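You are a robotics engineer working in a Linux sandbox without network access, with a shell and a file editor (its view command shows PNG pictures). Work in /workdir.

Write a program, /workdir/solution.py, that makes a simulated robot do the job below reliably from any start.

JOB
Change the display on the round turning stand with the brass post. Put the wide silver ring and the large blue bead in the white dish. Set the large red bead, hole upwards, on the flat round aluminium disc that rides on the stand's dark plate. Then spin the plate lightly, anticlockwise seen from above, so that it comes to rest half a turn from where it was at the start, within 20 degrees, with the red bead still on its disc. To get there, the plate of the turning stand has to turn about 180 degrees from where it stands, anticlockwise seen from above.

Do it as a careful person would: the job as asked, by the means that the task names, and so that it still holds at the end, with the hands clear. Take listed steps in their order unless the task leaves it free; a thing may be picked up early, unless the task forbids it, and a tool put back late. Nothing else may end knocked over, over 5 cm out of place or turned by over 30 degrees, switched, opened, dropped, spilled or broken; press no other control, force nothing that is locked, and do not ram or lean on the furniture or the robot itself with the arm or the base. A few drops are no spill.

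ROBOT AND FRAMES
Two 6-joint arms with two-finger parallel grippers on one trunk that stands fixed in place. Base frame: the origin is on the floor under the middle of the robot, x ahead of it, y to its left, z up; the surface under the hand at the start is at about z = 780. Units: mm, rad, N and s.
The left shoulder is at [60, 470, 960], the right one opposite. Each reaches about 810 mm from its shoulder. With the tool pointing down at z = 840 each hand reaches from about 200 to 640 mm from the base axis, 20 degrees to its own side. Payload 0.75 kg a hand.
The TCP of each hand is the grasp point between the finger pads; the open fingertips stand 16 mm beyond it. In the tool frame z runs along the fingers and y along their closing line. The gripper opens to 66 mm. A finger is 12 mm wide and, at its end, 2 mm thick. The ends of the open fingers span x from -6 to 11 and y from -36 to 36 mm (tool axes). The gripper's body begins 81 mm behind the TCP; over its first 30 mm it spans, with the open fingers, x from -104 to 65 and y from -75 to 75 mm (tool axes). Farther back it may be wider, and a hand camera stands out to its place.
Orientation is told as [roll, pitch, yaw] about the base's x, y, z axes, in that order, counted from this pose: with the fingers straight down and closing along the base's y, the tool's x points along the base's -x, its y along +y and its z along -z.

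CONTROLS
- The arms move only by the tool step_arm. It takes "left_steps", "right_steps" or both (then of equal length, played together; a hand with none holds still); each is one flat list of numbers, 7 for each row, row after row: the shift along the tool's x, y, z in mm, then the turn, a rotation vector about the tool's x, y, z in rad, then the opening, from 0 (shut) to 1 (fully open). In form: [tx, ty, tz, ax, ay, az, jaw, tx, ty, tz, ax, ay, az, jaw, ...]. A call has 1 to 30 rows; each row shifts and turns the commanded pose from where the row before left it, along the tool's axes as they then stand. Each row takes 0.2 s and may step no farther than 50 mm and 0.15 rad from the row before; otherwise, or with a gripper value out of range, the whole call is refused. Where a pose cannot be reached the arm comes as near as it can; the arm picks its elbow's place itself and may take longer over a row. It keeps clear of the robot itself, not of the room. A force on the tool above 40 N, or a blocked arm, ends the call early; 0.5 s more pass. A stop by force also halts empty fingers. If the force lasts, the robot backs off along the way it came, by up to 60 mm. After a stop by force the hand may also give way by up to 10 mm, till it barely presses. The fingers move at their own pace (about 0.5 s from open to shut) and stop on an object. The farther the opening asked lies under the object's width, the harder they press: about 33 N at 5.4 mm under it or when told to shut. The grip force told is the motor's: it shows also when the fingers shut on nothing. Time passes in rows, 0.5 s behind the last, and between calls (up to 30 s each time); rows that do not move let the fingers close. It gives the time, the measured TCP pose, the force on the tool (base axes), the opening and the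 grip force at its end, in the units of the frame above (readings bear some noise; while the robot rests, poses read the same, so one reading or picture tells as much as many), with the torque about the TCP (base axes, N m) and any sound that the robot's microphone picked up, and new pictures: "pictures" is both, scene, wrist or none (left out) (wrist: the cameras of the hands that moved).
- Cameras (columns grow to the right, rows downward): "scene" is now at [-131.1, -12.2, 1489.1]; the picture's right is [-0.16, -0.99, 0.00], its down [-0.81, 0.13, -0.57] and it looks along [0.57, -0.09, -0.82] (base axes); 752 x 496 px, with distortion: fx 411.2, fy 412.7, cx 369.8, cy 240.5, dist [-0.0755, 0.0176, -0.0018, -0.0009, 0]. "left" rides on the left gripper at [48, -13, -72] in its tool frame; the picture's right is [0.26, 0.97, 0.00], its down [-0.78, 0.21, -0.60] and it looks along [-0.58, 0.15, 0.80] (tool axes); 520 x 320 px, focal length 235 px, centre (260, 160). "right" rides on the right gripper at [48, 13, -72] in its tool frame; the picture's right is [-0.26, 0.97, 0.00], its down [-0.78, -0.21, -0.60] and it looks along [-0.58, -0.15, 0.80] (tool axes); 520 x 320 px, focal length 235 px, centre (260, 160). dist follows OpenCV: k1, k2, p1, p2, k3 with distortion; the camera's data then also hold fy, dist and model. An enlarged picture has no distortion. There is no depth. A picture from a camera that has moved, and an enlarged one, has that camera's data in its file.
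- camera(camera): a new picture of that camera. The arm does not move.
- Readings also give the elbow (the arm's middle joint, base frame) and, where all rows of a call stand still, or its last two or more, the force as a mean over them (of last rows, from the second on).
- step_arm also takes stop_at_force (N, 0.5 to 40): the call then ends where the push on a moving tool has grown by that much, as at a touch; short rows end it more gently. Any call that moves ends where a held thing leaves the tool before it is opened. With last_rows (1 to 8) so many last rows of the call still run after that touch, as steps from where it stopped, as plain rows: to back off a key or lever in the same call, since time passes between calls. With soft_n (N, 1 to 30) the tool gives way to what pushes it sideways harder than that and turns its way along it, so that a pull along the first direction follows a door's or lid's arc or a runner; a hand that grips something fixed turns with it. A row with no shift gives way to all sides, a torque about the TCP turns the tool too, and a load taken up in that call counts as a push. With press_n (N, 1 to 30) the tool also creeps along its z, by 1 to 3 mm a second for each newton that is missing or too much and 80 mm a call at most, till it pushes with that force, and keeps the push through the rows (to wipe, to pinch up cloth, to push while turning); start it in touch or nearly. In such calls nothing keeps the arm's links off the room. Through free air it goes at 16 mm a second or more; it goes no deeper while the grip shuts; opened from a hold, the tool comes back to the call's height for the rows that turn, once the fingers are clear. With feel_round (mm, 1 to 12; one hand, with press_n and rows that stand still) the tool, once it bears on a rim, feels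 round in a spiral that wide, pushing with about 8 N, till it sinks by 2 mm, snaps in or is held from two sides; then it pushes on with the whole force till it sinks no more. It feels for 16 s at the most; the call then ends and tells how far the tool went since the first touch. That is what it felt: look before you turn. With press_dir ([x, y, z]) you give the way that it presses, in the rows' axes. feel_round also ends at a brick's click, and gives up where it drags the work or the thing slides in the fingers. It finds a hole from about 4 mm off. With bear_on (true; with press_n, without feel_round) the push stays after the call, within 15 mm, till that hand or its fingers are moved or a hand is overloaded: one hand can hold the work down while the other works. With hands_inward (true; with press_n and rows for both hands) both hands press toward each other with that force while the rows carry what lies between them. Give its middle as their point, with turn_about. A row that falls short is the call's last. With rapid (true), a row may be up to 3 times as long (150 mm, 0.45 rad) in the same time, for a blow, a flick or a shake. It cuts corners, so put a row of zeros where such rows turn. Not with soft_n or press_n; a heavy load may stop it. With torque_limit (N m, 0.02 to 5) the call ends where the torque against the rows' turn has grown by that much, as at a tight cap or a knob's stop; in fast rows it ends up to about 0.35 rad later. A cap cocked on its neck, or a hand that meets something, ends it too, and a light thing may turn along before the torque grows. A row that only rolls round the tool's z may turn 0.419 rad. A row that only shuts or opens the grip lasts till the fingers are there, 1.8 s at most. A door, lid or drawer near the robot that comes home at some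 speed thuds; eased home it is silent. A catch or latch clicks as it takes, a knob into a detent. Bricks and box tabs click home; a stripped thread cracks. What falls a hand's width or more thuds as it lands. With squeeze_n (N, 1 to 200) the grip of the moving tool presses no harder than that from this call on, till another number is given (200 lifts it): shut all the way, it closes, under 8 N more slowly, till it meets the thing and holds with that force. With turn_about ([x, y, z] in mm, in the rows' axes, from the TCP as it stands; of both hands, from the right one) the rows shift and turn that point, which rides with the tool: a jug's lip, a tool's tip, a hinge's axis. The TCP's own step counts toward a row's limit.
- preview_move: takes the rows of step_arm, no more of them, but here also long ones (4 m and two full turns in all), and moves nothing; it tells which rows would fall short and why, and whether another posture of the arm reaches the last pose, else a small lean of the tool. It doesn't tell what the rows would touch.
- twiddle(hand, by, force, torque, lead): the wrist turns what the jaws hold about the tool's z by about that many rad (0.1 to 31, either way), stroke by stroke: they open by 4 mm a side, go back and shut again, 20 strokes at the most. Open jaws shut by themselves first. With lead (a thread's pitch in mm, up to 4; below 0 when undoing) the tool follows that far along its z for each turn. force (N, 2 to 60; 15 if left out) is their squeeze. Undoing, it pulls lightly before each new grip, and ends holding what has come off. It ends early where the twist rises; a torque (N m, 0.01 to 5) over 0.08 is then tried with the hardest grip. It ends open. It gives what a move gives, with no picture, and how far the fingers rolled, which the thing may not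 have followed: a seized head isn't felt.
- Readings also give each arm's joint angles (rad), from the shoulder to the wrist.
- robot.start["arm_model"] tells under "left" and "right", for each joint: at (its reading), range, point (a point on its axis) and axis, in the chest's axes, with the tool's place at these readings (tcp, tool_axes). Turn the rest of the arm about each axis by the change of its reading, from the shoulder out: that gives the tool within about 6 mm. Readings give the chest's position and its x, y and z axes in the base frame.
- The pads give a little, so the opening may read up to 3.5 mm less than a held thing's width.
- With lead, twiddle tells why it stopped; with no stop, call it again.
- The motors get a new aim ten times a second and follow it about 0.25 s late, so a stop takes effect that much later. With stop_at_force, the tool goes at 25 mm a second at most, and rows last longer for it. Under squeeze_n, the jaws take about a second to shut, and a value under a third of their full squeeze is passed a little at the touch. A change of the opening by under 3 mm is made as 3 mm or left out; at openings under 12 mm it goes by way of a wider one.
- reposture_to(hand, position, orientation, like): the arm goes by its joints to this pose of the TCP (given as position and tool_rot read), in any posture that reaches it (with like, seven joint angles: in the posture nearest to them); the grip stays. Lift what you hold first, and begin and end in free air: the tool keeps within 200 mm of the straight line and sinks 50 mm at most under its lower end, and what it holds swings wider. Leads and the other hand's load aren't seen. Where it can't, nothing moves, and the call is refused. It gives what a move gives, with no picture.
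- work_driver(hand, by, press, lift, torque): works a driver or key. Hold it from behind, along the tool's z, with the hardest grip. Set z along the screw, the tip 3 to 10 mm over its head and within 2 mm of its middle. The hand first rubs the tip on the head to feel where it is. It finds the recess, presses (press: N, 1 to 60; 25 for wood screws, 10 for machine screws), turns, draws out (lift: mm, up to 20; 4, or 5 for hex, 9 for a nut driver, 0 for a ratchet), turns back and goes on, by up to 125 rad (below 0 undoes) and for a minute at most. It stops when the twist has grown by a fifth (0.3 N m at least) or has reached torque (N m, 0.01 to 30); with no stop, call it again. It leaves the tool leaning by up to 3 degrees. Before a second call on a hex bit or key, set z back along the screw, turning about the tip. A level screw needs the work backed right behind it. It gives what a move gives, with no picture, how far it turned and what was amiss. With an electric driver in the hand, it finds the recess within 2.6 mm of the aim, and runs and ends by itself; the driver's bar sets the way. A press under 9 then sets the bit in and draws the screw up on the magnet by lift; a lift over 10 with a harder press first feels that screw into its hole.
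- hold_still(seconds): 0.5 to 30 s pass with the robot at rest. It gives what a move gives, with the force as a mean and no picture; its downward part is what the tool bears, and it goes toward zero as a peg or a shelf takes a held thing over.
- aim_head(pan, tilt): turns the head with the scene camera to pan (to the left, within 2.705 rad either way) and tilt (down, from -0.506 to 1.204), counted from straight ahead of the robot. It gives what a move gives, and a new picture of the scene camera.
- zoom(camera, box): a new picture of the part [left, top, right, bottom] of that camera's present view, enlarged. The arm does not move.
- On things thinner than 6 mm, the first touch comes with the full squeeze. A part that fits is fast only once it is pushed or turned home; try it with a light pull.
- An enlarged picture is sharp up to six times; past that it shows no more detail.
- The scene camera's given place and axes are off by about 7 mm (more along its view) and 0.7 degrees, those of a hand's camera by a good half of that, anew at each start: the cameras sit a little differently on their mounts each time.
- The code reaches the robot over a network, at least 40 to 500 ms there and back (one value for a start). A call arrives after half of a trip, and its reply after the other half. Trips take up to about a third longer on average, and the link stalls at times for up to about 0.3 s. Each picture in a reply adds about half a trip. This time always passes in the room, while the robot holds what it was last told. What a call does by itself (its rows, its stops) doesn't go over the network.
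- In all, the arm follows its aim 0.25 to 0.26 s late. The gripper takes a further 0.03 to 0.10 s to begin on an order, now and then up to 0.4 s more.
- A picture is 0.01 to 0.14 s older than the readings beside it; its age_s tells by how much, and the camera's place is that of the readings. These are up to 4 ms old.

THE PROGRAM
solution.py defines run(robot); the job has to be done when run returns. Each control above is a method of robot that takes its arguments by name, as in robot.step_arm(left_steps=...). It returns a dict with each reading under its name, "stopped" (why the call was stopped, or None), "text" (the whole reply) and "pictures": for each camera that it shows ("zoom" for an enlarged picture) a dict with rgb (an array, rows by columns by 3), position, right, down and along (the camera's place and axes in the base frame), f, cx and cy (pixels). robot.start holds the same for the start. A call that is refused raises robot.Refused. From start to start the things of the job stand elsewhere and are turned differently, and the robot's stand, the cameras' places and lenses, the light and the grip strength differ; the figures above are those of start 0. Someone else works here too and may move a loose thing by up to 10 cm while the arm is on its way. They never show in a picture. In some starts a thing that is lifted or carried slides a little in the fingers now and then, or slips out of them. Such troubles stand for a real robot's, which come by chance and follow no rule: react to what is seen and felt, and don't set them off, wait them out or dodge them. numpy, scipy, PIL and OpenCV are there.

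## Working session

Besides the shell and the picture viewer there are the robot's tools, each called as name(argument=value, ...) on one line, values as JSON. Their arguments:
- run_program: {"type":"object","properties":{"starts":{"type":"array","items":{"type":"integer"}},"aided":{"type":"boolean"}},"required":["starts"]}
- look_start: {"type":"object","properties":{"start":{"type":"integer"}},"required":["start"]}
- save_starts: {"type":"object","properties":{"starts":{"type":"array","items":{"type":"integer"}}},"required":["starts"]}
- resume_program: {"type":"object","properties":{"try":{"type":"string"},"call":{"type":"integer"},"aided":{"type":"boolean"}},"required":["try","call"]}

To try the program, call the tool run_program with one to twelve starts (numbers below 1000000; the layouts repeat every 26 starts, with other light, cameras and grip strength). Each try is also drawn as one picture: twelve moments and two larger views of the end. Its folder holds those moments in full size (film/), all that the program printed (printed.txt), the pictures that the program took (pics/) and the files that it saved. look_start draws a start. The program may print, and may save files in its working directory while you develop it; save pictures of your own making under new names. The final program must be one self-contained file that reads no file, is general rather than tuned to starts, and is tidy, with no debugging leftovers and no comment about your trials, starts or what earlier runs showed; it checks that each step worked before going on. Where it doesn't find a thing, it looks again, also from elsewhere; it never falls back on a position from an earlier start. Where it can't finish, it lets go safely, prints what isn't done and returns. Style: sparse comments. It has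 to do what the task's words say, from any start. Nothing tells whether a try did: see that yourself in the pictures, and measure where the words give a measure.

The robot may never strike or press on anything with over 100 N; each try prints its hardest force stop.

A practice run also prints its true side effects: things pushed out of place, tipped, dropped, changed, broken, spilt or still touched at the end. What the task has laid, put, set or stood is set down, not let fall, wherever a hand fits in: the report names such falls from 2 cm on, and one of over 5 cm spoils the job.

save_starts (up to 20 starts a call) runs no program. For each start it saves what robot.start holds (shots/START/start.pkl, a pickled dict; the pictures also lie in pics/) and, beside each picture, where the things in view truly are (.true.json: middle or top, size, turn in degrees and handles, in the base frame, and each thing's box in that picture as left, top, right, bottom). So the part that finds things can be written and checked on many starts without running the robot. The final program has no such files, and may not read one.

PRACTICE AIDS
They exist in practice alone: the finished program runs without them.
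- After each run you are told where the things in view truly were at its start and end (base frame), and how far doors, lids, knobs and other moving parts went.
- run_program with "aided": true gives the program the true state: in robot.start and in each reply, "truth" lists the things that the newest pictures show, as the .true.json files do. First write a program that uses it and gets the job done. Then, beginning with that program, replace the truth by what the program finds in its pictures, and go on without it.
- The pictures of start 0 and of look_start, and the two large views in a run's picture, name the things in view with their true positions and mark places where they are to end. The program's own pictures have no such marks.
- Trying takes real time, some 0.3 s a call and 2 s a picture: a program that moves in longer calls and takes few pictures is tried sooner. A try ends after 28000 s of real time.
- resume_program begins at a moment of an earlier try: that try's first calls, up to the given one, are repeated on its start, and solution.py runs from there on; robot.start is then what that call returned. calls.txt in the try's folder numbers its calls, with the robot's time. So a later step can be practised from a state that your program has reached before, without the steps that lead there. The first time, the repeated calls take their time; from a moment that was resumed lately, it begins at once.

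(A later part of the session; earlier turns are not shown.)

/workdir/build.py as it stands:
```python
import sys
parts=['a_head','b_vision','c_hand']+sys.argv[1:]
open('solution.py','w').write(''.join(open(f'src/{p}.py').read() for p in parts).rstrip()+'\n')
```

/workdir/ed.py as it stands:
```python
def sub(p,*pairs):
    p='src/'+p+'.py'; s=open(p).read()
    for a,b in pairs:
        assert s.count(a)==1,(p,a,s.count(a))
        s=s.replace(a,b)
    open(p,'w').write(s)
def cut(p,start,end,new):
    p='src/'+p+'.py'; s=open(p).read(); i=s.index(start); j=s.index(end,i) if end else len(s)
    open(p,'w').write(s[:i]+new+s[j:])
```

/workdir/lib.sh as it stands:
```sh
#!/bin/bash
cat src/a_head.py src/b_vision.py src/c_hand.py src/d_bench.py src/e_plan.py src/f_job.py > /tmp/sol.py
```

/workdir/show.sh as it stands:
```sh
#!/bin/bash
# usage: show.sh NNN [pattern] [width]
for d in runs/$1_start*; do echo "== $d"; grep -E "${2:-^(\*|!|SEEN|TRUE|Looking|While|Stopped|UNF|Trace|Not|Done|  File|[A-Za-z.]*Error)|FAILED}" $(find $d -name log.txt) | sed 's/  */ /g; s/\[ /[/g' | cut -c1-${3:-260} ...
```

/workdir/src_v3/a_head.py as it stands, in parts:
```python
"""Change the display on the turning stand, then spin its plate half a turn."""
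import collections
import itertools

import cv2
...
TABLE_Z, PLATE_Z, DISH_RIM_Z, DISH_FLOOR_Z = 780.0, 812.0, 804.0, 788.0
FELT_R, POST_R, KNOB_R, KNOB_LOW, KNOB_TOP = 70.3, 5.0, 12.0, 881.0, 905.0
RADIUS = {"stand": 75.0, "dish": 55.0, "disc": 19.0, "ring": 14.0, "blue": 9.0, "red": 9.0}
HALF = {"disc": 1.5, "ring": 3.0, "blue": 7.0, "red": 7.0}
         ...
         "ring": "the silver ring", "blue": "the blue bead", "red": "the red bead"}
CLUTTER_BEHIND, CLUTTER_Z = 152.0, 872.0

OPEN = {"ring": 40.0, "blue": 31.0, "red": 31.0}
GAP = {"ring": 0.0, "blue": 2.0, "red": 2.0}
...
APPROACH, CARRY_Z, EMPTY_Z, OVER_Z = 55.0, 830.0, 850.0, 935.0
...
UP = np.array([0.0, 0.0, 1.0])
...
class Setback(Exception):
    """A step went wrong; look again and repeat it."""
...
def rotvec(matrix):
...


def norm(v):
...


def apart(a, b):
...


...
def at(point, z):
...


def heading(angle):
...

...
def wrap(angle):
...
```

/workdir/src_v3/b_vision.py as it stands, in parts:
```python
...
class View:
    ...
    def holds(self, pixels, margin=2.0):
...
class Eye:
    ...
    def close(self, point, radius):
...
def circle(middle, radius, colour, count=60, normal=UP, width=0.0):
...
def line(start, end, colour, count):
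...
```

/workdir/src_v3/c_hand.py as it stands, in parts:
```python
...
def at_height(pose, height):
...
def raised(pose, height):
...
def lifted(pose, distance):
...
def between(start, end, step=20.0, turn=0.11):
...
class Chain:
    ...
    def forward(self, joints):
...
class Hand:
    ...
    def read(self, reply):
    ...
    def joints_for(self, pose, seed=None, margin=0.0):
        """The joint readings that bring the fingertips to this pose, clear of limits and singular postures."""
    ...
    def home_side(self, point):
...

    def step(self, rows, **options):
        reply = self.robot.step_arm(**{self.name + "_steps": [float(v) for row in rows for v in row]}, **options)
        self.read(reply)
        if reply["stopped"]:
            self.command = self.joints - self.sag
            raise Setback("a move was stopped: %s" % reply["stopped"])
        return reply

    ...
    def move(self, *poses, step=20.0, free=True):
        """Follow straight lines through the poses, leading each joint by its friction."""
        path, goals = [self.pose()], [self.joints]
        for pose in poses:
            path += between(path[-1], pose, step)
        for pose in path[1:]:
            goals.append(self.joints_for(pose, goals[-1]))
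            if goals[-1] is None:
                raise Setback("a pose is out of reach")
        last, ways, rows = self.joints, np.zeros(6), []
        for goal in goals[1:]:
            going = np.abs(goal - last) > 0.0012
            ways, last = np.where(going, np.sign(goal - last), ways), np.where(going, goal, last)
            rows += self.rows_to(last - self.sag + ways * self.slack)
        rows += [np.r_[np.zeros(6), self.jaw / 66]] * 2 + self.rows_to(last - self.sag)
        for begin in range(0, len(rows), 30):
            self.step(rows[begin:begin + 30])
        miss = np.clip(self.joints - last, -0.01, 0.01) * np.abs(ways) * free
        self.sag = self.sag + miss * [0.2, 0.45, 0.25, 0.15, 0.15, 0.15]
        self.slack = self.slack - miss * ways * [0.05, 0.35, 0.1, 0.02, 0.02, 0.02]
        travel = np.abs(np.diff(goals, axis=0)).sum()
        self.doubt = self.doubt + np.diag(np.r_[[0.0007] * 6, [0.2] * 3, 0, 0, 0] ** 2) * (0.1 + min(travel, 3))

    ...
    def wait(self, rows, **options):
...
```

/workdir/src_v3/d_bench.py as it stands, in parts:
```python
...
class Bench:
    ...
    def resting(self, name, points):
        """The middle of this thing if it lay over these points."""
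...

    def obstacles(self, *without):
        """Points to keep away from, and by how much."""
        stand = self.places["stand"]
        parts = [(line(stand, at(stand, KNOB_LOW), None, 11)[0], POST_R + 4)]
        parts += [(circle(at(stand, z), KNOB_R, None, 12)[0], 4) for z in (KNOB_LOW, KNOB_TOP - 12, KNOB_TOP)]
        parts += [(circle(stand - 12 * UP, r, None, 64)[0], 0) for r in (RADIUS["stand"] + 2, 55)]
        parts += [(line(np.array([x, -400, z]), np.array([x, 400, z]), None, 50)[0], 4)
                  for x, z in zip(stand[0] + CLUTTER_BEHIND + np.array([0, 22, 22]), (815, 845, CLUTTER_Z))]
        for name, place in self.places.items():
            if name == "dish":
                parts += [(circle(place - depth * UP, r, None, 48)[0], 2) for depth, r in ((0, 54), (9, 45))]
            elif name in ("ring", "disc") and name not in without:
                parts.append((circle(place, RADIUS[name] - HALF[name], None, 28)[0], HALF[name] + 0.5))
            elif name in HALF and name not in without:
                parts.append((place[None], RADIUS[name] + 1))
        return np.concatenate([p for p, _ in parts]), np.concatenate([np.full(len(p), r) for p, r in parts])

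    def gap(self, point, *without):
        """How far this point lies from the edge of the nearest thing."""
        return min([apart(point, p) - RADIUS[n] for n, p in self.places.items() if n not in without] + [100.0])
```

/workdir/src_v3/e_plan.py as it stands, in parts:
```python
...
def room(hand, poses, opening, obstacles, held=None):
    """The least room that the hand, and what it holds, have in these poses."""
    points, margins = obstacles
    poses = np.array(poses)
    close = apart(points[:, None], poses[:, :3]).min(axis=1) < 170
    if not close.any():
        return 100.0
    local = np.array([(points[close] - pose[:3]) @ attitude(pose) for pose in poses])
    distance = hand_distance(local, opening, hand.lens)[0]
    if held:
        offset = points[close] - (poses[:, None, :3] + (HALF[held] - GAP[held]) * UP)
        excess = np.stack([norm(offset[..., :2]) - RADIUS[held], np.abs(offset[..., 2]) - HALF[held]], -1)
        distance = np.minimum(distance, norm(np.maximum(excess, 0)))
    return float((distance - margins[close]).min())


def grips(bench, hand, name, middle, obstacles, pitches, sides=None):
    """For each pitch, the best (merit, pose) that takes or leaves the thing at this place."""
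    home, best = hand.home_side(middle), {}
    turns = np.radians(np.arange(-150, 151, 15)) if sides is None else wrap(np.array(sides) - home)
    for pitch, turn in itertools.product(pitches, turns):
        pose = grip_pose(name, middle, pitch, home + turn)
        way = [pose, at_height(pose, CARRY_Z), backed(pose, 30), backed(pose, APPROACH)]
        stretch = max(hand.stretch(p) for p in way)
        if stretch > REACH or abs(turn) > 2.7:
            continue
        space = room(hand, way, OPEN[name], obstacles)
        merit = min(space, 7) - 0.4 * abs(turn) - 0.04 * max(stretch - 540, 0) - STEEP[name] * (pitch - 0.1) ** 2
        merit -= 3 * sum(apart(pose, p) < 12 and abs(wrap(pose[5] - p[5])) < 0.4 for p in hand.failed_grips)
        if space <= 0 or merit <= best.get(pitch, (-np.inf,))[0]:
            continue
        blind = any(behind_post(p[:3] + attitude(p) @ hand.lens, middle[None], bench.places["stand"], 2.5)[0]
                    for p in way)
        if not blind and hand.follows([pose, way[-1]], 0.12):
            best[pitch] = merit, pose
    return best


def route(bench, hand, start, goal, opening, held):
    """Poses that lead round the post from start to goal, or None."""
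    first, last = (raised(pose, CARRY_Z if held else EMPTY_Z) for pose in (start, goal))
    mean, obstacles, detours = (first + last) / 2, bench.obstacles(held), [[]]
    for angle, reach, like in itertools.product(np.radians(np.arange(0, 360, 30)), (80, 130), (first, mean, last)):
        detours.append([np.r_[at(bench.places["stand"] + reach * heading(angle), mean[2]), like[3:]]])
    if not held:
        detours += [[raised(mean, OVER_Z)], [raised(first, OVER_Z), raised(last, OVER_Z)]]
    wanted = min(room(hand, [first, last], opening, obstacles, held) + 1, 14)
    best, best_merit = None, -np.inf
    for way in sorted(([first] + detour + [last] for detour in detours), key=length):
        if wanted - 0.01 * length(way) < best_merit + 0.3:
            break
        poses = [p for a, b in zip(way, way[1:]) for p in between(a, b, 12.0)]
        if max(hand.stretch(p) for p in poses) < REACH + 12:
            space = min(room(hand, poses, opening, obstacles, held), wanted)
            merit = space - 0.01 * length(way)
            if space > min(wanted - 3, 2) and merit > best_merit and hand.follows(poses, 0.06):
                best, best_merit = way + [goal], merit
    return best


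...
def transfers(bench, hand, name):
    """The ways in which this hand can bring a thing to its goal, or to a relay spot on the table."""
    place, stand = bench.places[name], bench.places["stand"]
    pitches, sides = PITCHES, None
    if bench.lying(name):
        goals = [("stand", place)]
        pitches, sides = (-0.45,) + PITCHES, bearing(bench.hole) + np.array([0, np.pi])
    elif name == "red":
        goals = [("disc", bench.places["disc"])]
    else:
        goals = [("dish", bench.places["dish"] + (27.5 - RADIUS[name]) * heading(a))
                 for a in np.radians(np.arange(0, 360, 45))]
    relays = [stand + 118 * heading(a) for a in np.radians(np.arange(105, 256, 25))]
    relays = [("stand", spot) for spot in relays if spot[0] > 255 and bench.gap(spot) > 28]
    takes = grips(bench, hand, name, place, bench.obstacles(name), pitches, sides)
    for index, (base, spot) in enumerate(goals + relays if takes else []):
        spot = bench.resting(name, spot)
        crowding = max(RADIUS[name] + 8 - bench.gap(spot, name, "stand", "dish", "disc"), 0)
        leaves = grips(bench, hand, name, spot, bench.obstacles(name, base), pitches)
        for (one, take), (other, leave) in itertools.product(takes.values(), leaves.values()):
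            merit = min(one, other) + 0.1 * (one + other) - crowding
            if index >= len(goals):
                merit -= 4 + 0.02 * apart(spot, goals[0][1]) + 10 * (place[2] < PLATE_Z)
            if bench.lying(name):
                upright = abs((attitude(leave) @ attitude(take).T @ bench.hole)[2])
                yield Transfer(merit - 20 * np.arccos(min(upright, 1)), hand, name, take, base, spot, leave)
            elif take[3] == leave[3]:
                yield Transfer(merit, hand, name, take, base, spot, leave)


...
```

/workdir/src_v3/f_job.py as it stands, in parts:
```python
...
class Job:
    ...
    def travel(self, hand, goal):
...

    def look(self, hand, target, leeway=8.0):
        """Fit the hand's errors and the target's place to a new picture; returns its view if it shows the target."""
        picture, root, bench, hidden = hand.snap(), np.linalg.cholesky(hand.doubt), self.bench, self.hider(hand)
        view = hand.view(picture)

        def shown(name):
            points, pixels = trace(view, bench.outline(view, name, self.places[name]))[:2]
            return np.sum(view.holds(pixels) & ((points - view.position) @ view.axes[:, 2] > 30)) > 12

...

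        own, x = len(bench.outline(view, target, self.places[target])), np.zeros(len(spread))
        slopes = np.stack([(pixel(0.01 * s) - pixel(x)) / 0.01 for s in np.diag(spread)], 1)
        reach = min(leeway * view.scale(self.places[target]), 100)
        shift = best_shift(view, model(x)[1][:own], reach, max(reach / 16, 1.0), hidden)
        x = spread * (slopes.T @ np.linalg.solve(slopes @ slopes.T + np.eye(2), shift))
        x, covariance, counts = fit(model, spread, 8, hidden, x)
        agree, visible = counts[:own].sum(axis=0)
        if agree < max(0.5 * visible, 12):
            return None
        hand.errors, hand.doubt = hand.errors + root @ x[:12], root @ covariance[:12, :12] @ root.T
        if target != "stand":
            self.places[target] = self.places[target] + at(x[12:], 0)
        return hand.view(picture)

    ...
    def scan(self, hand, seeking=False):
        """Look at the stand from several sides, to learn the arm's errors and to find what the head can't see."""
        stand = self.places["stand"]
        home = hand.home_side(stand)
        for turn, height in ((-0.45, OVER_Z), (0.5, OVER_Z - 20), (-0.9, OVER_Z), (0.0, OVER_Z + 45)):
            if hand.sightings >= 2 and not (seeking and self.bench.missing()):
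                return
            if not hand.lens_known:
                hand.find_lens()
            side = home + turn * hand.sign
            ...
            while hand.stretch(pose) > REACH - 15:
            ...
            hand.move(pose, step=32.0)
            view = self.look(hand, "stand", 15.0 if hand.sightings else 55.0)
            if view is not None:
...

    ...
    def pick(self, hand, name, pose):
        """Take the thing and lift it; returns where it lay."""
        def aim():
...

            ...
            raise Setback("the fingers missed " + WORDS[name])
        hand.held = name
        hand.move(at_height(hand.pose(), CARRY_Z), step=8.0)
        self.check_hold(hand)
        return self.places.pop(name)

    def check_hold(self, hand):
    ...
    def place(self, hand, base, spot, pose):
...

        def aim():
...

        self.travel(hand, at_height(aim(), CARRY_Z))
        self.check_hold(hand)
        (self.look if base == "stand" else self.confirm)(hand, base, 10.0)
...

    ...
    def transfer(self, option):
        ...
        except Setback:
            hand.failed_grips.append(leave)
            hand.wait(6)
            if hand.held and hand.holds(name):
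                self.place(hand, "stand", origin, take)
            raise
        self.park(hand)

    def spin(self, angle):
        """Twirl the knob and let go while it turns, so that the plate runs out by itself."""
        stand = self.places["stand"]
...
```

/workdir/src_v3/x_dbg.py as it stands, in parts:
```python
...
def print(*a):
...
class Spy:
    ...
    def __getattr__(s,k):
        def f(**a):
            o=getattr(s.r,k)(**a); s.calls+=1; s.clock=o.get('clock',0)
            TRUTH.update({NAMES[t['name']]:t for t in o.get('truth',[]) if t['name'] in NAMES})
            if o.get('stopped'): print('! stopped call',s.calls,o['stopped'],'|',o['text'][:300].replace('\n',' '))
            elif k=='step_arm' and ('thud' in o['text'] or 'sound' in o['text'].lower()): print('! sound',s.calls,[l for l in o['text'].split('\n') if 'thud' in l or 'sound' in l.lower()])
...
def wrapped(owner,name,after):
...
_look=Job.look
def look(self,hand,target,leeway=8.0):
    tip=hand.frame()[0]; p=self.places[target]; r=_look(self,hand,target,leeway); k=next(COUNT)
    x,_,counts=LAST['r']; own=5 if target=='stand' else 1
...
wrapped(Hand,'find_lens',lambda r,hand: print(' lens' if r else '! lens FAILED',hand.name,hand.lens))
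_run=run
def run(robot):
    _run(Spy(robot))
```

```bash
cd /workdir && ./lib.sh && python t5.py > /tmp/plan_before.txt; cat > /tmp/e.py <<'EOF'
import sys; sys.path.insert(0,'/workdir')
from ed import *
sub('a_head',("CLUTTER_BEHIND, CLUTTER_Z = 152.0, 872.0\n","CLUTTER_BEHIND, CLUTTER_Z = 152.0, 872.0\nBODY_X, BODY_Z = 180.0, 820.0\n"))
cut('c_hand',"    def step(self, rows","        miss = np.clip(self.joints - last",'''    def steps(self, rows):
        return {self.name + "_steps": [float(v) for row in rows for v in row]}

    def step(self, rows, **options):
        reply = self.robot.step_arm(**self.steps(rows), **options)
        self.read(reply)
        if reply["stopped"]:
            self.command = self.joints
            raise Setback("a move was stopped: %s" % reply["stopped"])
        return reply

    def row(self, start, end):
        (start, tool, _), (end, goal, _) = self.chain.forward(start), self.chain.forward(end)
        return np.r_[tool.T @ (end - start), rotvec(tool.T @ goal), self.jaw / 66]

    def play(self, commands):
        """Go through these joint commands, unless the robot foresees that it would fall short."""
        aims = []
        for start, end in zip([self.command] + commands, commands):
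            row = self.row(start, end)
            aims += list(np.linspace(start, end, int(max(norm(row[:3]) / 46, norm(row[3:6]) / 0.14)) + 2)[1:])
        for begin in range(0, len(aims), 30):
            part = aims[begin:begin + 30]
            rows = [self.row(start, end) for start, end in zip([self.command] + part, part)]
            if "fall short" in self.robot.preview_move(**self.steps(rows))["text"]:
                raise Setback("the arm would fall short")
            self.command = part[-1]
            self.step(rows)

    def move(self, *poses, step=20.0, free=True):
        """Follow straight lines through the poses, leading each joint by its friction."""
        path, goals = [self.pose()], [self.joints]
        for pose in poses:
            path += between(path[-1], pose, step)
        for pose in path[1:]:
            goals.append(self.joints_for(pose, goals[-1]))
            if goals[-1] is None:
                raise Setback("a pose is out of reach")
        last, ways, commands = self.joints, np.zeros(6), []
        for goal in goals[1:]:
            going = np.abs(goal - last) > 0.0012
            ways, last = np.where(going, np.sign(goal - last), ways), np.where(going, goal, last)
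            commands.append(last - self.sag + ways * self.slack)
        self.play(commands + commands[-1:] * 2 + [last - self.sag])
        if norm(self.pose()[:3] - path[-1][:3]) > 25:
            self.command = self.joints - self.sag
            raise Setback("the arm did not follow")
''')
cut('d_bench',"    def obstacles(","    def gap(",'''    def obstacles(self, without, ground=TABLE_Z):
        """Points to keep away from, and by how much; those that don't rise above `ground` are left out."""
        stand = self.places["stand"]
        parts = [(line(stand, at(stand, KNOB_LOW), None, 11)[0], POST_R + 4)]
        parts += [(circle(at(stand, z), KNOB_R, None, 12)[0], 4) for z in (KNOB_LOW, KNOB_TOP - 12, KNOB_TOP)]
        parts += [(circle(stand - depth * UP, r, None, 64)[0], 0) for depth, r in ((0, 76), (0, 55), (12, 76))]
        parts += [(line(np.array([x, -400, z]), np.array([x, 400, z]), None, 50)[0], 4)
                  for x, z in zip(stand[0] + CLUTTER_BEHIND + np.array([0, 22, 22]), (815, 845, CLUTTER_Z))]
        for name, place in self.places.items():
            if name == "dish":
                parts += [(circle(place - depth * UP, r, None, 48)[0], 2) for depth, r in ((0, 54), (9, 45))]
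            elif name in ("ring", "disc") and name != without:
                parts.append((circle(place, RADIUS[name] - HALF[name], None, 28)[0], HALF[name] + 0.5))
            elif name in HALF and name != without:
                parts.append((place[None], RADIUS[name] + 1))
        points, margins = np.concatenate([p for p, _ in parts]), np.concatenate([np.full(len(p), r) for p, r in parts])
        rising = points[:, 2] + margins > ground + 1
        return points[rising], margins[rising]

''')
sub('e_plan',
("def grips(bench, hand, name, middle, obstacles, pitches, sides=None):","def grips(bench, hand, name, middle, pitches, sides=None):"),
("    home, best = hand.home_side(middle), {}\n","""    home, obstacles, best = hand.home_side(middle), bench.obstacles(name, middle[2] - HALF[name]), {}
    body = np.array([[BODY_X - x, middle[1] + y, BODY_Z] for x in (0, 30, 60) for y in range(-90, 91, 10)]), 0
"""),
("""        merit -= 3 * sum(apart(pose, p) < 12 and abs(wrap(pose[5] - p[5])) < 0.4 for p in hand.failed_grips)
""","""        merit -= 0.2 * max(25 - room(hand, [lifted(pose, -8)], OPEN[name], body), 0)
        for failed in hand.failed_grips:
            merit -= 3 if apart(pose, failed) < 12 and abs(wrap(pose[5] - failed[5])) < 0.4 else 0.3
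"""),
("grips(bench, hand, name, place, bench.obstacles(name), pitches, sides)","grips(bench, hand, name, place, pitches, sides)"),
("grips(bench, hand, name, spot, bench.obstacles(name, base), pitches)","grips(bench, hand, name, spot, pitches)"),
("(80, 130)","(80, 105, 130)"),
("    return float((distance - margins[close]).min())","    return float((distance - np.broadcast_to(margins, close.shape)[close]).min())"),
("    for angle, reach, like in itertools.product(np.radians(np.arange(0, 360, 30)), (80, 105, 130), (first, mean, last)):\n        detours.append([np.r_[at(bench.places[\"stand\"] + reach * heading(angle), mean[2]), like[3:]]])",
 "    for angle, reach, like in itertools.product(np.arange(12) * np.pi / 6, (80, 105, 130), (first, mean, last)):\n        detours.append([np.r_[at(bench.places[\"stand\"] + reach * heading(angle), mean[2]), like[3:]]])"),
)
sub('f_job',
("def look(self, hand, target, leeway=8.0):","def look(self, hand, target, leeway=8.0, least=12):"),
("max(0.5 * visible, 12)","max(0.5 * visible, least)"),
('self.look(hand, "stand", 15.0 if hand.sightings else 55.0)','self.look(hand, "stand", 15.0 if hand.sightings else 55.0, 45)'))
sub('x_dbg',("def look(self,hand,target,leeway=8.0):","def look(self,hand,target,*a):"),("_look(self,hand,target,leeway)","_look(self,hand,target,*a)"),
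("            if o.get('stopped')","            if k=='preview_move' and 'every row' not in o['text']: print('! preview',s.calls,o['text'][:250])\n            if o.get('stopped')"),
("s.clock=o.get('clock',0)","s.clock=o.get('clock',getattr(s,'_c',0) if '_c' in s.__dict__ else 0); s._c=s.clock"),
("'! le')","'! le','! pr')"),
("_run=run\n","""MISS=[]
wrapped(Hand,'move',lambda r,hand,*p,**k: MISS.append(norm(hand.pose()[:3]-p[-1][:3])) if k.get('free',True) else None)
_run=run
"""),
("    _run(Spy(robot))","    _run(Spy(robot)); print('* misses',np.sort(MISS)[-4:],np.median(MISS))"))
EOF
python /tmp/e.py && ./lib.sh && python t5.py > /tmp/plan_after.txt; diff <(sed 's/ [0-9]*s$//' /tmp/plan_before.txt) <(sed 's/ [0-9]*s$//' /tmp/plan_after.txt); awk '{print $NF}' /tmp/plan_after.txt | sort | uniq -c
```

```text
2c2
<  1  | ring l 6.8 p0.3 69>136 dish | blue r -1.5 p0.6 290>229 stand | blue l 8.4 p0.15 126>136 dish | red r 7.6 p0.3 223>193 disc
---
>  1  | ring l 6.8 p0.3 69>136 dish | blue r -1.5 p0.6 290>214 stand | blue l 8.4 p0.15 126>136 dish | red r 7.6 p0.3 223>193 disc
4,5c4,5
<  3  | blue r 7.2 p0.3 274>265 dish | ring l 2.1 p0.6 63>255 dish | red r 7.9 p0.15 223>178 disc
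<  4  | ring l 8.0 p0.15 82>130 dish | blue r 1.0 p0.3 247>233 stand | blue l 8.4 p0.15 121>130 dish | red r 8.3 p0.15 227>225 disc
---
>  3  | blue r 7.2 p0.3 274>265 dish | ring l 2.0 p0.6 63>270 dish | red r 7.9 p0.15 223>178 disc
>  4  | ring l 8.0 p0.15 82>130 dish | blue r 0.6 p0.3 247>218 stand | blue l 8.4 p0.15 121>130 dish | red r 8.3 p0.15 227>225 disc
7,10c7,10
<  6  | ring l 7.9 p0.15 68>138 dish | blue l 0.6 p0.75 180>170 dish | red r 7.5 p0.3 242>183 disc
<  7  | blue r 6.1 p0.45 231>249 dish | ring r 3.9 p0.3 320>236 dish | red r 7.9 p0.15 226>178 disc
<  8  | ring l 6.9 p0.3 79>132 dish | blue r 1.4 p0.15 274>246 stand | blue l 8.4 p0.15 118>131 dish | red r 7.9 p0.15 213>180 disc
<  9  | ring l 6.7 p0.3 64>138 dish | blue r 0.6 p0.3 248>233 stand | blue l 8.4 p0.15 121>138 dish | red r 7.7 p0.3 235>198 disc
---
>  6  | ring l 7.9 p0.15 68>138 dish | blue l 0.6 p0.75 180>170 dish | red r 7.3 p0.3 332>183 disc
>  7  | blue r 6.1 p0.45 231>249 dish | ring r 3.7 p0.3 320>236 dish | red r 7.9 p0.15 226>178 disc
>  8  | ring l 6.9 p0.3 79>132 dish | blue r 1.4 p0.15 274>216 stand | blue l 8.4 p0.15 118>131 dish | red r 7.9 p0.15 213>180 disc
>  9  | ring l 6.7 p0.3 64>138 dish | blue r 0.2 p0.3 248>218 stand | blue l 8.4 p0.15 121>138 dish | red r 7.6 p0.3 280>198 disc
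13c13
< 12  | ring l 8.0 p0.15 92>136 dish | blue r 1.0 p0.3 258>258 stand | blue l 8.4 p0.15 124>136 dish | red r 8.1 p0.15 243>207 disc
---
> 12  | ring l 8.0 p0.15 92>136 dish | blue r 0.6 p0.3 258>273 stand | blue l 8.4 p0.15 124>136 dish | red r 7.5 p0.15 348>207 disc
16,19c16,19
< 15  | ring l 5.6 p0.45 67>129 dish | blue r -1.3 p0.3 295>239 stand | blue l 7.0 p0.3 127>129 dish | red r 8.1 p0.15 232>210 disc
< 16  | ring l 7.3 p0.3 119>118 dish | blue r 7.1 p0.45 239>251 dish | red r 8.3 p0.15 216>220 disc
< 17  | ring l 8.2 p0.15 109>132 dish | blue r 1.4 p0.15 258>246 stand | blue l 8.4 p0.15 118>132 dish | red r 8.0 p0.15 232>195 disc
< 18  | ring l 5.9 p0.3 68>135 dish | blue r 0.9 p0.3 247>233 stand | blue l 8.4 p0.15 121>135 dish | red r 7.9 p0.15 232>195 disc
---
> 15  | ring l 5.6 p0.45 67>129 dish | blue r -1.3 p0.3 295>239 stand | blue l 7.0 p0.3 142>129 dish | red r 8.1 p0.15 232>210 disc
> 16  | ring l 7.3 p0.3 119>119 dish | blue r 6.1 p0.45 239>297 dish | red r 8.3 p0.15 216>220 disc
> 17  | ring l 8.2 p0.15 109>132 dish | blue r 1.4 p0.15 258>216 stand | blue l 8.4 p0.15 118>132 dish | red r 8.0 p0.15 232>195 disc
> 18  | ring l 5.9 p0.3 68>135 dish | blue r 0.5 p0.3 247>218 stand | blue l 8.4 p0.15 121>135 dish | red r 7.9 p0.15 232>195 disc
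23,26c23,26
< 22  | ring l 2.2 p0.6 64>137 dish | blue r 0.8 p0.3 247>258 stand | blue l 8.4 p0.15 124>137 dish | red r 7.8 p0.15 224>165 disc
< 23  | ring l 7.6 p0.3 113>132 dish | blue r 1.6 p0.3 259>242 stand | blue l 8.4 p0.15 123>132 dish | red r 8.3 p0.15 217>219 disc
< 24  | ring l 7.1 p0.3 78>132 dish | blue l 2.5 p0.45 176>-18 dish | red r 7.8 p0.15 235>164 disc
< 25  | ring l 7.7 p0.3 127>138 dish | blue r 0.4 p0.45 302>209 stand | blue l 7.9 p0.15 188>138 dish | red r 7.9 p0.15 233>175 disc
---
> 22  | ring l 2.2 p0.6 64>137 dish | blue r 0.4 p0.3 247>273 stand | blue l 8.4 p0.15 124>137 dish | red r 7.8 p0.15 224>165 disc
> 23  | ring l 7.6 p0.3 113>132 dish | blue r 1.5 p0.3 259>227 stand | blue l 8.4 p0.15 123>132 dish | red r 8.3 p0.15 217>219 disc
> 24  | ring l 7.1 p0.3 78>132 dish | blue l 2.5 p0.45 176>-18 dish | red r 7.8 p0.15 250>164 disc
> 25  | ring l 7.7 p0.3 127>138 dish | blue r -0.3 p0.45 302>194 stand | blue l 7.9 p0.15 188>138 dish | red r 7.9 p0.15 233>175 disc
      1 11s
      2 13s
      1 14s
      1 15s
      4 17s
      3 18s
      4 19s
      1 20s
      2 21s
      4 22s
      1 24s
      1 25s
      1 27s
```

```bash
cd /workdir && cat > /tmp/e.py <<'EOF'
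import sys; sys.path.insert(0,'/workdir')
from ed import *
sub('a_head',("import collections\n","import collections\nimport contextlib\n"))
sub('f_job',
('"""Take the thing and lift it; returns where it lay."""','"""Take hold of the thing; returns where it lies."""'),
("""        hand.held = name
        hand.move(at_height(hand.pose(), CARRY_Z), step=8.0)
        self.check_hold(hand)
""","""        hand.held = name
"""),
("""        self.travel(hand, at_height(aim(), CARRY_Z))
""","""        hand.move(raised(hand.pose(), CARRY_Z), step=8.0)
        self.check_hold(hand)
        self.travel(hand, at_height(aim(), CARRY_Z))
"""),
("""            hand.failed_grips.append(leave)
            hand.wait(6)
            if hand.held and hand.holds(name):
                self.place(hand, "stand", origin, take)
            raise
""","""            hand.wait(6)
            hand.failed_grips.append(leave if hand.holds(name) else take)
            for spot, pose in ((origin, take), (self.bench.resting(name, hand.pose()[:3]), hand.pose())):
                if hand.held and hand.holds(name):
                    with contextlib.suppress(Setback):
                        self.place(hand, "stand", spot, pose)
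            raise
"""))
EOF
python /tmp/e.py && python build.py d_bench e_plan f_job x_dbg x_drop && python -c "import solution"
```

```text
(no output)
```

run_program(starts=[5,6,1,16], aided=true)

```text
start 5: the program ran to its end; ended at 572 s after 510 calls; force stops 0; side effects: focal bead red tipped; picture: runs/025_start5/film.png
truly, at the start (base frame, mm): wide silver ring middle [393.0, -56.0, 815.0], turned -172.0 degrees; trinket dish middle [324.0, 72.0, 792.0], turned 21.0 degrees; large blue ceramic bead middle [382.0, -153.0, 819.0], turned 120.0 degrees; large red ceramic bead middle [269.0, -172.0, 787.0], turned -118.0 degrees; aluminium pendant blank middle [310.0, -96.0, 813.0], turned -43.0 degrees; plate of the turning stand middle [360.0, -100.0, 813.0], turned to -0.0 degrees (shut 0.0, open 360.0); start key of the UV lamp middle [565.0, 25.0, 869.0], slid to -0.0 (shut 0.0, open 2.0); turning display stand middle [360.0, -100.0, 790.0], turned -90.0 degrees; tray of the UV lamp middle [565.0, 65.0, 802.0], slid to 0.0 (shut 0.0, open 92.0); UV resin lamp middle [595.0, 65.0, 824.0], turned -90.0 degrees; mould of pink resin gel middle [505.0, 200.0, 788.0], turned -90.0 degrees; silver flower link middle [559.0, -301.0, 789.0], turned -114.0 degrees; silver flower link middle [558.0, -315.0, 787.0], turned -48.0 degrees; silver flower link middle [572.0, -294.0, 788.0], turned -42.0 degrees; spool of rust brown waxed thread middle [610.0, -355.0, 805.0], turned -90.0 degrees; bead box middle [630.0, -400.0, 805.0], turned -90.0 degrees
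truly, at the end (base frame, mm): wide silver ring middle [337.0, 60.0, 791.0], turned -172.0 degrees; trinket dish middle [325.0, 72.0, 792.0], turned 22.0 degrees; large red ceramic bead middle [287.0, -133.0, 789.0], turned -69.0 degrees; aluminium pendant blank middle [365.0, -151.0, 813.0], turned 57.0 degrees; plate of the turning stand middle [360.0, -101.0, 813.0], turned to 99.5 degrees (shut 0.0, open 360.0); lever of the embossing press middle [577.0, 352.0, 1015.0], turned to -0.0 degrees (shut 0.0, open 76.0); ram of the press middle [575.0, 390.0, 927.0], slid to -0.0 (shut 0.0, open 40.0); turning display stand middle [360.0, -101.0, 790.0], turned -89.0 degrees; mould of pink resin gel middle [505.0, 200.0, 788.0], turned -90.0 degrees; silver flower link middle [558.0, -315.0, 787.0], turned -48.0 degrees; silver flower link middle [559.0, -301.0, 789.0], turned -114.0 degrees; spool of rust brown waxed thread middle [610.0, -355.0, 805.0], turned -90.0 degrees; spool of purple and white waxed thread middle [611.0, -456.0, 805.0], turned -90.0 degrees; bead box middle [630.0, -400.0, 805.0], turned -90.0 degrees; spool of black waxed thread middle [651.0, -378.0, 804.0], turned -90.0 degrees; blue tape measure middle [667.0, -304.0, 793.0], its own corners [[672.0, -305.0, 787.0], [678.0, -293.0, 787.0], [678.0, -293.0, 800.0], [672.0, -305.0, 800.0]], 14% lying open
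truly, parts that move: plate of the turning stand turns from 0 (shut) to 360 (open) degrees: -0 at the start, -4.2 to 99.5 on the way, 99.5 at the end; start key of the UV lamp slides from 0 (shut) to 2 (open) mm: -0 at the start, -0 to -0 on the way, -0 at the end; tray of the UV lamp slides from 0 (shut) to 92 (open) mm: 0 at the start, 0 to 0 on the way, 0 at the end; lever of the embossing press turns from 0 (shut) to 76 (open) degrees: -0 at the start, -0 to -0 on the way, -0 at the end; ram of the press slides from 0 (shut) to 40 (open) mm: -0 at the start, -0 to -0 on the way, -0 at the end
! sound 34 ['heard: thud']
Looking again, because dropped on purpose
Looking again, because dropped on purpose
Looking again, because dropped on purpose
Stopped, because no hand can move the red bead
Not done: the blue bead is not seen in the dish; the red bead is not seen upright on the disc; the plate was last seen turned by 100 degrees

start 6: the program ran to its end; ended at 490 s after 330 calls; force stops 0; side effects: none; picture: runs/025_start6/film.png
truly, at the start (base frame, mm): wide silver ring middle [395.0, 40.0, 815.0], turned 49.0 degrees; trinket dish middle [355.0, 207.0, 792.0], turned 36.0 degrees; large blue ceramic bead middle [360.0, -58.0, 819.0], turned -43.0 degrees; large red ceramic bead middle [232.0, -143.0, 787.0], turned 176.0 degrees; aluminium pendant blank middle [319.0, 29.0, 813.0], turned -75.0 degrees; plate of the turning stand middle [360.0, 0.0, 813.0], turned to -0.0 degrees (shut 0.0, open 360.0); turning display stand middle [360.0, 0.0, 790.0], turned -90.0 degrees; start key of the UV lamp middle [565.0, 125.0, 869.0], slid to -0.0 (shut 0.0, open 2.0); tray of the UV lamp middle [565.0, 165.0, 802.0], slid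 to 0.0 (shut 0.0, open 92.0); UV resin lamp middle [595.0, 165.0, 824.0], turned -90.0 degrees; mould of pink resin gel middle [505.0, 300.0, 788.0], turned -90.0 degrees; lever of the embossing press middle [577.0, 452.0, 1015.0], turned to -0.0 degrees (shut 0.0, open 76.0); order card middle [695.0, -45.0, 784.0], turned -90.0 degrees
truly, at the end (base frame, mm): wide silver ring middle [364.0, 197.0, 791.0], turned 99.0 degrees; trinket dish middle [355.0, 207.0, 792.0], turned 36.0 degrees; large blue ceramic bead middle [341.0, 220.0, 797.0], turned -42.0 degrees; large red ceramic bead middle [394.0, -28.0, 822.0], turned 7.0 degrees; aluminium pendant blank middle [396.0, -32.0, 813.0], turned 98.0 degrees; plate of the turning stand middle [359.0, 0.0, 813.0], turned to 169.9 degrees (shut 0.0, open 360.0); mould of pink resin gel middle [505.0, 300.0, 788.0], turned -90.0 degrees; pink thread end middle [501.0, -237.0, 784.0]; lever of the embossing press middle [577.0, 452.0, 1015.0], turned to -0.0 degrees (shut 0.0, open 76.0); brass bangle middle [330.0, -600.0, 784.0], turned -90.0 degrees; ram of the press middle [575.0, 490.0, 927.0], slid to -0.0 (shut 0.0, open 40.0); start key of the UV lamp middle [565.0, 125.0, 869.0], slid to -0.0 (shut 0.0, open 2.0); spool of purple and white waxed thread middle [611.0, -356.0, 805.0], turned -90.0 degrees; tray of the UV lamp middle [565.0, 165.0, 802.0], slid to 0.0 (shut 0.0, open 92.0); spool of rust brown waxed thread middle [610.0, -255.0, 805.0], turned -90.0 degrees; UV resin lamp middle [595.0, 165.0, 824.0], turned -90.0 degrees
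truly, parts that move: plate of the turning stand turns from 0 (shut) to 360 (open) degrees: -0 at the start, -7.8 to 169.9 on the way, 169.9 at the end; start key of the UV lamp slides from 0 (shut) to 2 (open) mm: -0 at the start, -0 to -0 on the way, -0 at the end; tray of the UV lamp slides from 0 (shut) to 92 (open) mm: 0 at the start, 0 to 0 on the way, 0 at the end; lever of the embossing press turns from 0 (shut) to 76 (open) degrees: -0 at the start, -0 to -0 on the way, -0 at the end; ram of the press slides from 0 (shut) to 40 (open) mm: -0 at the start, -0 to -0 on the way, -0 at the end
Looking again, because dropped on purpose
Looking again, because dropped on purpose
Looking again, because dropped on purpose
Done; the plate turned 173 degrees.

start 1: the program ran to its end; ended at 245 s after 203 calls; force stops 0; side effects: large blue ceramic bead was let fall 4 cm into its place; picture: runs/025_start1/film.png
truly, at the start (base frame, mm): wide silver ring middle [424.0, 27.0, 815.0], turned -93.0 degrees; trinket dish middle [325.0, 216.0, 792.0], turned 73.0 degrees; large blue ceramic bead middle [447.0, -13.0, 819.0], turned 90.0 degrees; large red ceramic bead middle [395.0, -157.0, 787.0], turned 25.0 degrees; aluminium pendant blank middle [367.0, 19.0, 813.0], turned 178.0 degrees; plate of the turning stand middle [410.0, 0.0, 813.0], turned to 0.0 degrees (shut 0.0, open 360.0); turning display stand middle [410.0, 0.0, 790.0], turned -90.0 degrees; start key of the UV lamp middle [615.0, 125.0, 869.0], slid to -0.0 (shut 0.0, open 2.0); silver flower link middle [609.0, -202.0, 789.0], turned -114.0 degrees; tray of the UV lamp middle [615.0, 165.0, 802.0], slid to 0.0 (shut 0.0, open 92.0); mould of pink resin gel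 middle [555.0, 300.0, 788.0], turned -90.0 degrees; UV resin lamp middle [645.0, 165.0, 824.0], turned -90.0 degrees; spool of rust brown waxed thread middle [660.0, -255.0, 805.0], turned -90.0 degrees; spool of purple and white waxed thread middle [661.0, -356.0, 805.0], turned -90.0 degrees; bead box middle [680.0, -300.0, 805.0], turned -90.0 degrees; spool of black waxed thread middle [701.0, -278.0, 804.0], turned -90.0 degrees
truly, at the end (base frame, mm): wide silver ring middle [314.0, 227.0, 791.0], turned -43.0 degrees; trinket dish middle [325.0, 216.0, 792.0], turned 73.0 degrees; large blue ceramic bead middle [363.0, -59.0, 787.0], turned 49.0 degrees; large red ceramic bead middle [395.0, -157.0, 787.0], turned 25.0 degrees; aluminium pendant blank middle [384.0, -38.0, 813.0], turned -103.0 degrees; plate of the turning stand middle [411.0, 0.0, 813.0], turned to 77.7 degrees (shut 0.0, open 360.0); mould of pink resin gel middle [555.0, 300.0, 788.0], turned -90.0 degrees; brass bangle middle [380.0, -600.0, 784.0], turned -90.0 degrees; pink thread end middle [551.0, -237.0, 784.0]; lever of the embossing press middle [627.0, 452.0, 1015.0], turned to -0.0 degrees (shut 0.0, open 76.0); ram of the press middle [625.0, 490.0, 927.0], slid to -0.0 (shut 0.0, open 40.0); start key of the UV lamp middle [615.0, 125.0, 869.0], slid to -0.0 (shut 0.0, open 2.0); turning display stand middle [411.0, 0.0, 790.0], turned -90.0 degrees; tray of the UV lamp middle [615.0, 165.0, 802.0], slid to 0.0 (shut 0.0, open 92.0); spool of purple and white waxed thread middle [661.0, -356.0, 805.0], turned -90.0 degrees; UV resin lamp middle [645.0, 165.0, 824.0], turned -90.0 degrees
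truly, parts that move: plate of the turning stand turns from 0 (shut) to 360 (open) degrees: 0 at the start, -5.9 to 77.7 on the way, 77.7 at the end; start key of the UV lamp slides from 0 (shut) to 2 (open) mm: -0 at the start, -0 to -0 on the way, -0 at the end; tray of the UV lamp slides from 0 (shut) to 92 (open) mm: 0 at the start, 0 to 0 on the way, 0 at the end; lever of the embossing press turns from 0 (shut) to 76 (open) degrees: -0 at the start, -0 to -0 on the way, -0 at the end; ram of the press slides from 0 (shut) to 40 (open) mm: -0 at the start, -0 to -0 on the way, -0 at the end
Looking again, because dropped on purpose
Looking again, because dropped on purpose
Stopped, because no hand can move the blue bead
Not done: the blue bead is not seen in the dish; the red bead is not seen upright on the disc; the plate was last seen turned by 78 degrees

start 16: the program ran to its end; ended at 411 s after 366 calls; force stops 0; side effects: none; picture: runs/025_start16/film.png
truly, at the start (base frame, mm): wide silver ring middle [353.0, -60.0, 815.0], turned -117.0 degrees; trinket dish middle [262.0, 103.0, 792.0], turned -136.0 degrees; large blue ceramic bead middle [391.0, -155.0, 819.0], turned 79.0 degrees; large red ceramic bead middle [333.0, -270.0, 787.0], turned 156.0 degrees; aluminium pendant blank middle [311.0, -114.0, 813.0], turned -113.0 degrees; plate of the turning stand middle [360.0, -100.0, 813.0], turned to 0.0 degrees (shut 0.0, open 360.0); turning display stand middle [360.0, -100.0, 790.0], turned -90.0 degrees; start key of the UV lamp middle [565.0, 25.0, 869.0], slid to -0.0 (shut 0.0, open 2.0); silver flower link middle [558.0, -315.0, 787.0], turned -48.0 degrees; silver flower link middle [559.0, -302.0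, 789.0], turned -114.0 degrees; spool of purple and white waxed thread middle [611.0, -456.0, 805.0], turned -90.0 degrees; spool of rust brown waxed thread middle [610.0, -355.0, 805.0], turned -90.0 degrees; silver flower link middle [572.0, -294.0, 788.0], turned -42.0 degrees; bead box middle [630.0, -400.0, 805.0], turned -90.0 degrees; tray of the UV lamp middle [565.0, 65.0, 802.0], slid to 0.0 (shut 0.0, open 92.0); spool of black waxed thread middle [651.0, -378.0, 804.0], turned -90.0 degrees
truly, at the end (base frame, mm): wide silver ring middle [270.0, 93.0, 791.0], turned -116.0 degrees; trinket dish middle [262.0, 103.0, 792.0], turned -136.0 degrees; large blue ceramic bead middle [249.0, 119.0, 795.0], turned 142.0 degrees; large red ceramic bead middle [407.0, -90.0, 822.0], turned -68.0 degrees; aluminium pendant blank middle [410.0, -89.0, 813.0], turned 64.0 degrees; plate of the turning stand middle [360.0, -100.0, 813.0], turned to 176.8 degrees (shut 0.0, open 360.0); lever of the embossing press middle [577.0, 352.0, 1015.0], turned to -0.0 degrees (shut 0.0, open 76.0); ram of the press middle [575.0, 390.0, 927.0], slid to -0.0 (shut 0.0, open 40.0); turning display stand middle [360.0, -100.0, 790.0], turned -90.0 degrees; mould of pink resin gel middle [505.0, 200.0, 788.0], turned -90.0 degrees; silver flower link middle [559.0, -302.0, 789.0], turned -114.0 degrees; spool of rust brown waxed thread middle [610.0, -355.0, 805.0], turned -90.0 degrees; spool of purple and white waxed thread middle [611.0, -456.0, 805.0], turned -90.0 degrees; bead box middle [630.0, -400.0, 805.0], turned -90.0 degrees; brass bangle middle [330.0, -700.0, 784.0], turned -90.0 degrees; spool of black waxed thread middle [651.0, -378.0, 804.0], turned -90.0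 degrees
truly, parts that move: plate of the turning stand turns from 0 (shut) to 360 (open) degrees: 0 at the start, -2 to 176.8 on the way, 176.8 at the end; start key of the UV lamp slides from 0 (shut) to 2 (open) mm: -0 at the start, -0 to -0 on the way, -0 at the end; tray of the UV lamp slides from 0 (shut) to 92 (open) mm: 0 at the start, 0 to 0 on the way, 0 at the end; lever of the embossing press turns from 0 (shut) to 76 (open) degrees: -0 at the start, -0 to -0 on the way, -0 at the end; ram of the press slides from 0 (shut) to 40 (open) mm: -0 at the start, -0 to -0 on the way, -0 at the end
Looking again, because dropped on purpose
Looking again, because dropped on purpose
Looking again, because dropped on purpose
Done; the plate turned 177 degrees.
```

```bash
cd /workdir && ./show.sh 025 '^(\* plan|\* miss[e]|!|SEEN|Looking|While|Stopped)|FAILED' 330 | sed -E 's/ e\[[^]]*\]//g; s/stand \[[0-9 -]*\] dish \[[0-9 -]*\] //'
```

```text
== runs/025_start1
SEEN disc [367 19 813] red [395 -157 787] blue [447 -13 819] ring [424 27 815] hole 2 turned 0.0 0.0 missing [] call 8 t 6
* plan ring left 7.4 [411.5 30.1 813.5] p 0.3 83 dish [323.6 210.2 789.5] p 0.3 135
! drop ring [347.9 159.2 836.7]
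Looking again, because dropped on purpose
SEEN disc [368 22 813] red [395 -157 787] blue [446 -16 819] ring [359 157 783] hole 5 turned -5.0 -4.8 missing [] call 54 t 65
* plan ring left 3.6 [346. 162.8 780.8] p -0.15 117 dish [302.5 231.4 788.8] p -0.15 135
SEEN disc [368 22 813] red [395 -157 787] blue [446 -16 819] ring [314 227 791] hole 2 turned -5.0 -4.8 missing [] call 107 t 126
* plan blue right -0.5 [434. -9.3 816.2] p 0.45 290 stand [324.4 96.7 784.2] p 0.45 215
! drop blue [354.8 -51.6 826.3]
Looking again, because dropped on purpose
SEEN disc [369 23 813] red [395 -157 787] blue [364 -62 791] tilt 36 ring [314 227 791] hole 5 turned -6.0 -5.9 missing [] call 149 t 178
SEEN disc [364 -7 813] red [395 -157 787] blue [363 -59 787] ring [314 227 791] hole 5 turned 32.0 31.6 missing [] call 181 t 217
SEEN disc [384 -38 813] red [395 -157 787] blue [363 -59 787] ring [314 227 791] hole 5 turned 78.0 77.7 missing [] call 203 t 243
Stopped, because no hand can move the blue bead
* misses [7.1 8.3 9.3 12.3] 2.2177525229024218
== runs/025_start16
SEEN disc [311 -114 813] red [333 -270 787] blue [391 -155 819] ring [353 -60 815] hole 4 turned 0.0 0.0 missing [] call 8 t 6
* plan ring left 7.4 [356.4 -59.2 813.5] p 0.3 119 dish [276.8 93.5 789.5] p 0.3 119
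! drop ring [324.3 1. 833.4]
Looking again, because dropped on purpose
SEEN disc [311 -115 813] red [333 -270 787] blue [392 -155 819] ring [319 1 783] hole 4 turned 1.0 0.7 missing [] call 52 t 62
* plan ring left 7.4 [323. 1.9 781.5] p 0.3 119 dish [276.8 93.7 789.5] p 0.3 119
SEEN disc [311 -115 813] red [333 -270 787] blue [392 -155 819] ring [270 93 791] hole 4 turned 0.5 0.7 missing [] call 115 t 129
* plan blue right 5.3 [394.9 -149.9 816.2] p 0.45 238 dish [252.4 119.5 792.2] p 0.45 296
! drop blue [328.2 -154. 828.9]
Looking again, because dropped on purpose
SEEN disc [311 -113 813] red [333 -270 787] blue [326 -162 819] ring [270 93 791] hole 4 turned -1.0 -0.9 missing [] call 151 t 174
* plan blue right 4.9 [330.4 -156.6 816.2] p 0.45 229 dish [252.4 119.5 792.2] p 0.45 296
SEEN disc [311 -114 813] red [333 -270 787] blue [249 119 795] ring [270 93 791] hole 4 turned -0.5 -0.4 missing [] call 204 t 235
* plan red right 7.9 [336. -265.4 782.8] p 0.15 216 disc [314.2 -109.6 817.8] p 0.15 219
! drop red [323.6 -201.9 828.9]
Looking again, because dropped on purpose
SEEN disc [311 -114 813] red [306 -207 789] tilt 90 blue [249 119 795] ring [270 93 791] hole 88 turned -0.5 -0.4 missing [] call 241 t 277
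* plan red right -6.3 [312.1 -203.1 785.5] p 0.75 186 stand [308.4 -202.5 784.2] p -0.45 151
 look 32 r stand FAILED [9 14] rest [17 17] tip [0.1 -0. 0.1] tgt [0.1 0.1] call 274
 look 33 r stand FAILED [5 9] rest [0 0] tip [0. 0. 0.] tgt [0. 0.] call 279
SEEN disc [311 -114 813] red [305 -204 787] blue [249 119 795] ring [270 93 791] hole 2 turned -0.5 -0.4 missing [] call 293 t 333
* plan red right 7.5 [308.7 -200. 782.8] p 0.15 212 disc [314.2 -109.6 817.8] p 0.15 219
SEEN disc [311 -113 813] red [314 -111 822] blue [249 119 795] ring [270 93 791] hole 6 turned -1.5 -1.3 missing [] call 345 t 383
SEEN disc [410 -89 813] red [407 -90 822] blue [249 119 795] ring [270 93 791] hole 3 turned 177.0 176.8 missing [] call 366 t 410
* misses [6.5 7.5 8.3 8.5] 2.193208439709092
== runs/025_start5
SEEN disc [310 -96 813] red [269 -172 787] blue [382 -153 819] ring [393 -56 815] hole 5 turned 0.0 -0.0 missing [] call 7 t 6
* plan blue right 8.0 [363.9 -162. 814.8] p 0.15 270 dish [293.7 47. 790.8] p 0.15 230
! drop blue [239.4 -174.3 830.6]
! sound 34 ['heard: thud']
Looking again, because dropped on purpose
SEEN disc [310 -96 813] red [269 -172 787] ring [393 -56 815] hole 5 turned -0.5 -0.3 missing ['blue'] call 97 t 117
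* plan ring left 6.2 [374.4 -69.5 814.2] p 0.45 105 dish [307.5 43.9 790.2] p 0.45 120
! drop ring [361.4 -43.5 831.8]
Looking again, because dropped on purpose
SEEN disc [310 -96 813] red [269 -172 787] ring [377 -30 815] hole 5 turned 0.0 0.2 missing ['blue'] call 188 t 218
* plan ring left 7.4 [359. -43.1 813.5] p 0.3 120 dish [316.7 48.4 789.5] p 0.3 121
SEEN disc [310 -93 813] red [269 -172 787] ring [337 60 791] hole 5 turned -3.5 -3.3 missing ['blue'] call 286 t 324
* plan red right 7.6 [253.2 -181.5 782.8] p 0.15 266 disc [294. -103.3 817.8] p 0.15 192
! drop red [271.3 -143. 828.2]
Looking again, because dropped on purpose
SEEN disc [310 -93 813] red [287 -133 789] tilt 90 ring [337 60 791] hole 90 turned -3.5 -3.3 missing ['blue'] call 372 t 419
SEEN disc [331 -141 813] red [287 -133 789] tilt 90 ring [337 60 791] hole 90 turned 58.5 58.6 missing ['blue'] call 441 t 495
SEEN disc [365 -151 813] red [287 -133 789] tilt 90 ring [337 60 791] hole 90 turned 100.0 99.5 missing ['blue'] call 510 t 571
Stopped, because no hand can move the red bead
* misses [7.2 7.3 10.9 12.4] 2.151860645581503
== runs/025_start6
SEEN disc [319 29 813] red [232 -143 787] blue [360 -58 819] ring [395 40 815] hole 4 turned 0.0 -0.0 missing [] call 8 t 8
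* plan ring left 7.9 [390.8 39.8 812.8] p 0.15 67 dish [342.3 215. 788.8] p 0.15 137
! drop ring [371.7 109.1 830.2]
Looking again, because dropped on purpose
SEEN disc [322 33 813] red [232 -143 787] blue [354 -58 819] ring [374 109 783] hole 4 turned -6.5 -6.7 missing [] call 54 t 80
* plan ring left 7.3 [370.5 107. 781.5] p 0.3 115 dish [362. 195.3 789.5] p 0.3 137
SEEN disc [322 33 813] red [232 -143 787] blue [354 -58 819] ring [364 197 791] hole 4 turned -6.5 -6.7 missing [] call 101 t 150
* plan blue right 0.2 [352.9 -55.1 815.5] p 0.3 234 stand [282.7 92.6 783.5] p 0.3 218
! drop blue [280.5 45.9 829.3]
Looking again, because dropped on purpose
SEEN disc [322 33 813] red [232 -143 787] blue [248 6 789] tilt 90 ring [364 197 791] hole 4 turned -7.0 -6.8 missing [] call 138 t 207
* plan blue left 7.3 [247.3 6.3 782. ] p 0.0 21 dish [337.9 219.2 790. ] p 0.0 137
SEEN disc [322 33 813] red [232 -143 787] blue [341 220 797] tilt 90 ring [364 197 791] hole 4 turned -7.0 -6.8 missing [] call 199 t 296
* plan red right 6.9 [229.8 -140.6 783.5] p 0.3 332 disc [320.7 33.9 818.5] p 0.3 182
! drop red [247.2 -107.3 830.4]
Looking again, because dropped on purpose
SEEN disc [322 33 813] red [251 -107 787] blue [341 220 797] tilt 90 ring [364 197 791] hole 2 turned -7.0 -6.8 missing [] call 245 t 366
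* plan red left 6.6 [249.3 -107.6 784.2] p 0.45 78 disc [320.2 32.3 819.2] p 0.45 120
SEEN disc [322 33 813] red [325 29 822] blue [341 220 797] tilt 90 ring [364 197 791] hole 6 turned -6.5 -6.6 missing [] call 303 t 447
SEEN disc [396 -32 813] red [394 -28 822] blue [341 220 797] tilt 90 ring [364 197 791] hole 5 turned 173.0 169.9 missing [] call 330 t 488
* misses [6.9 8.1 8.4 8.6] 1.8808796764382698
```

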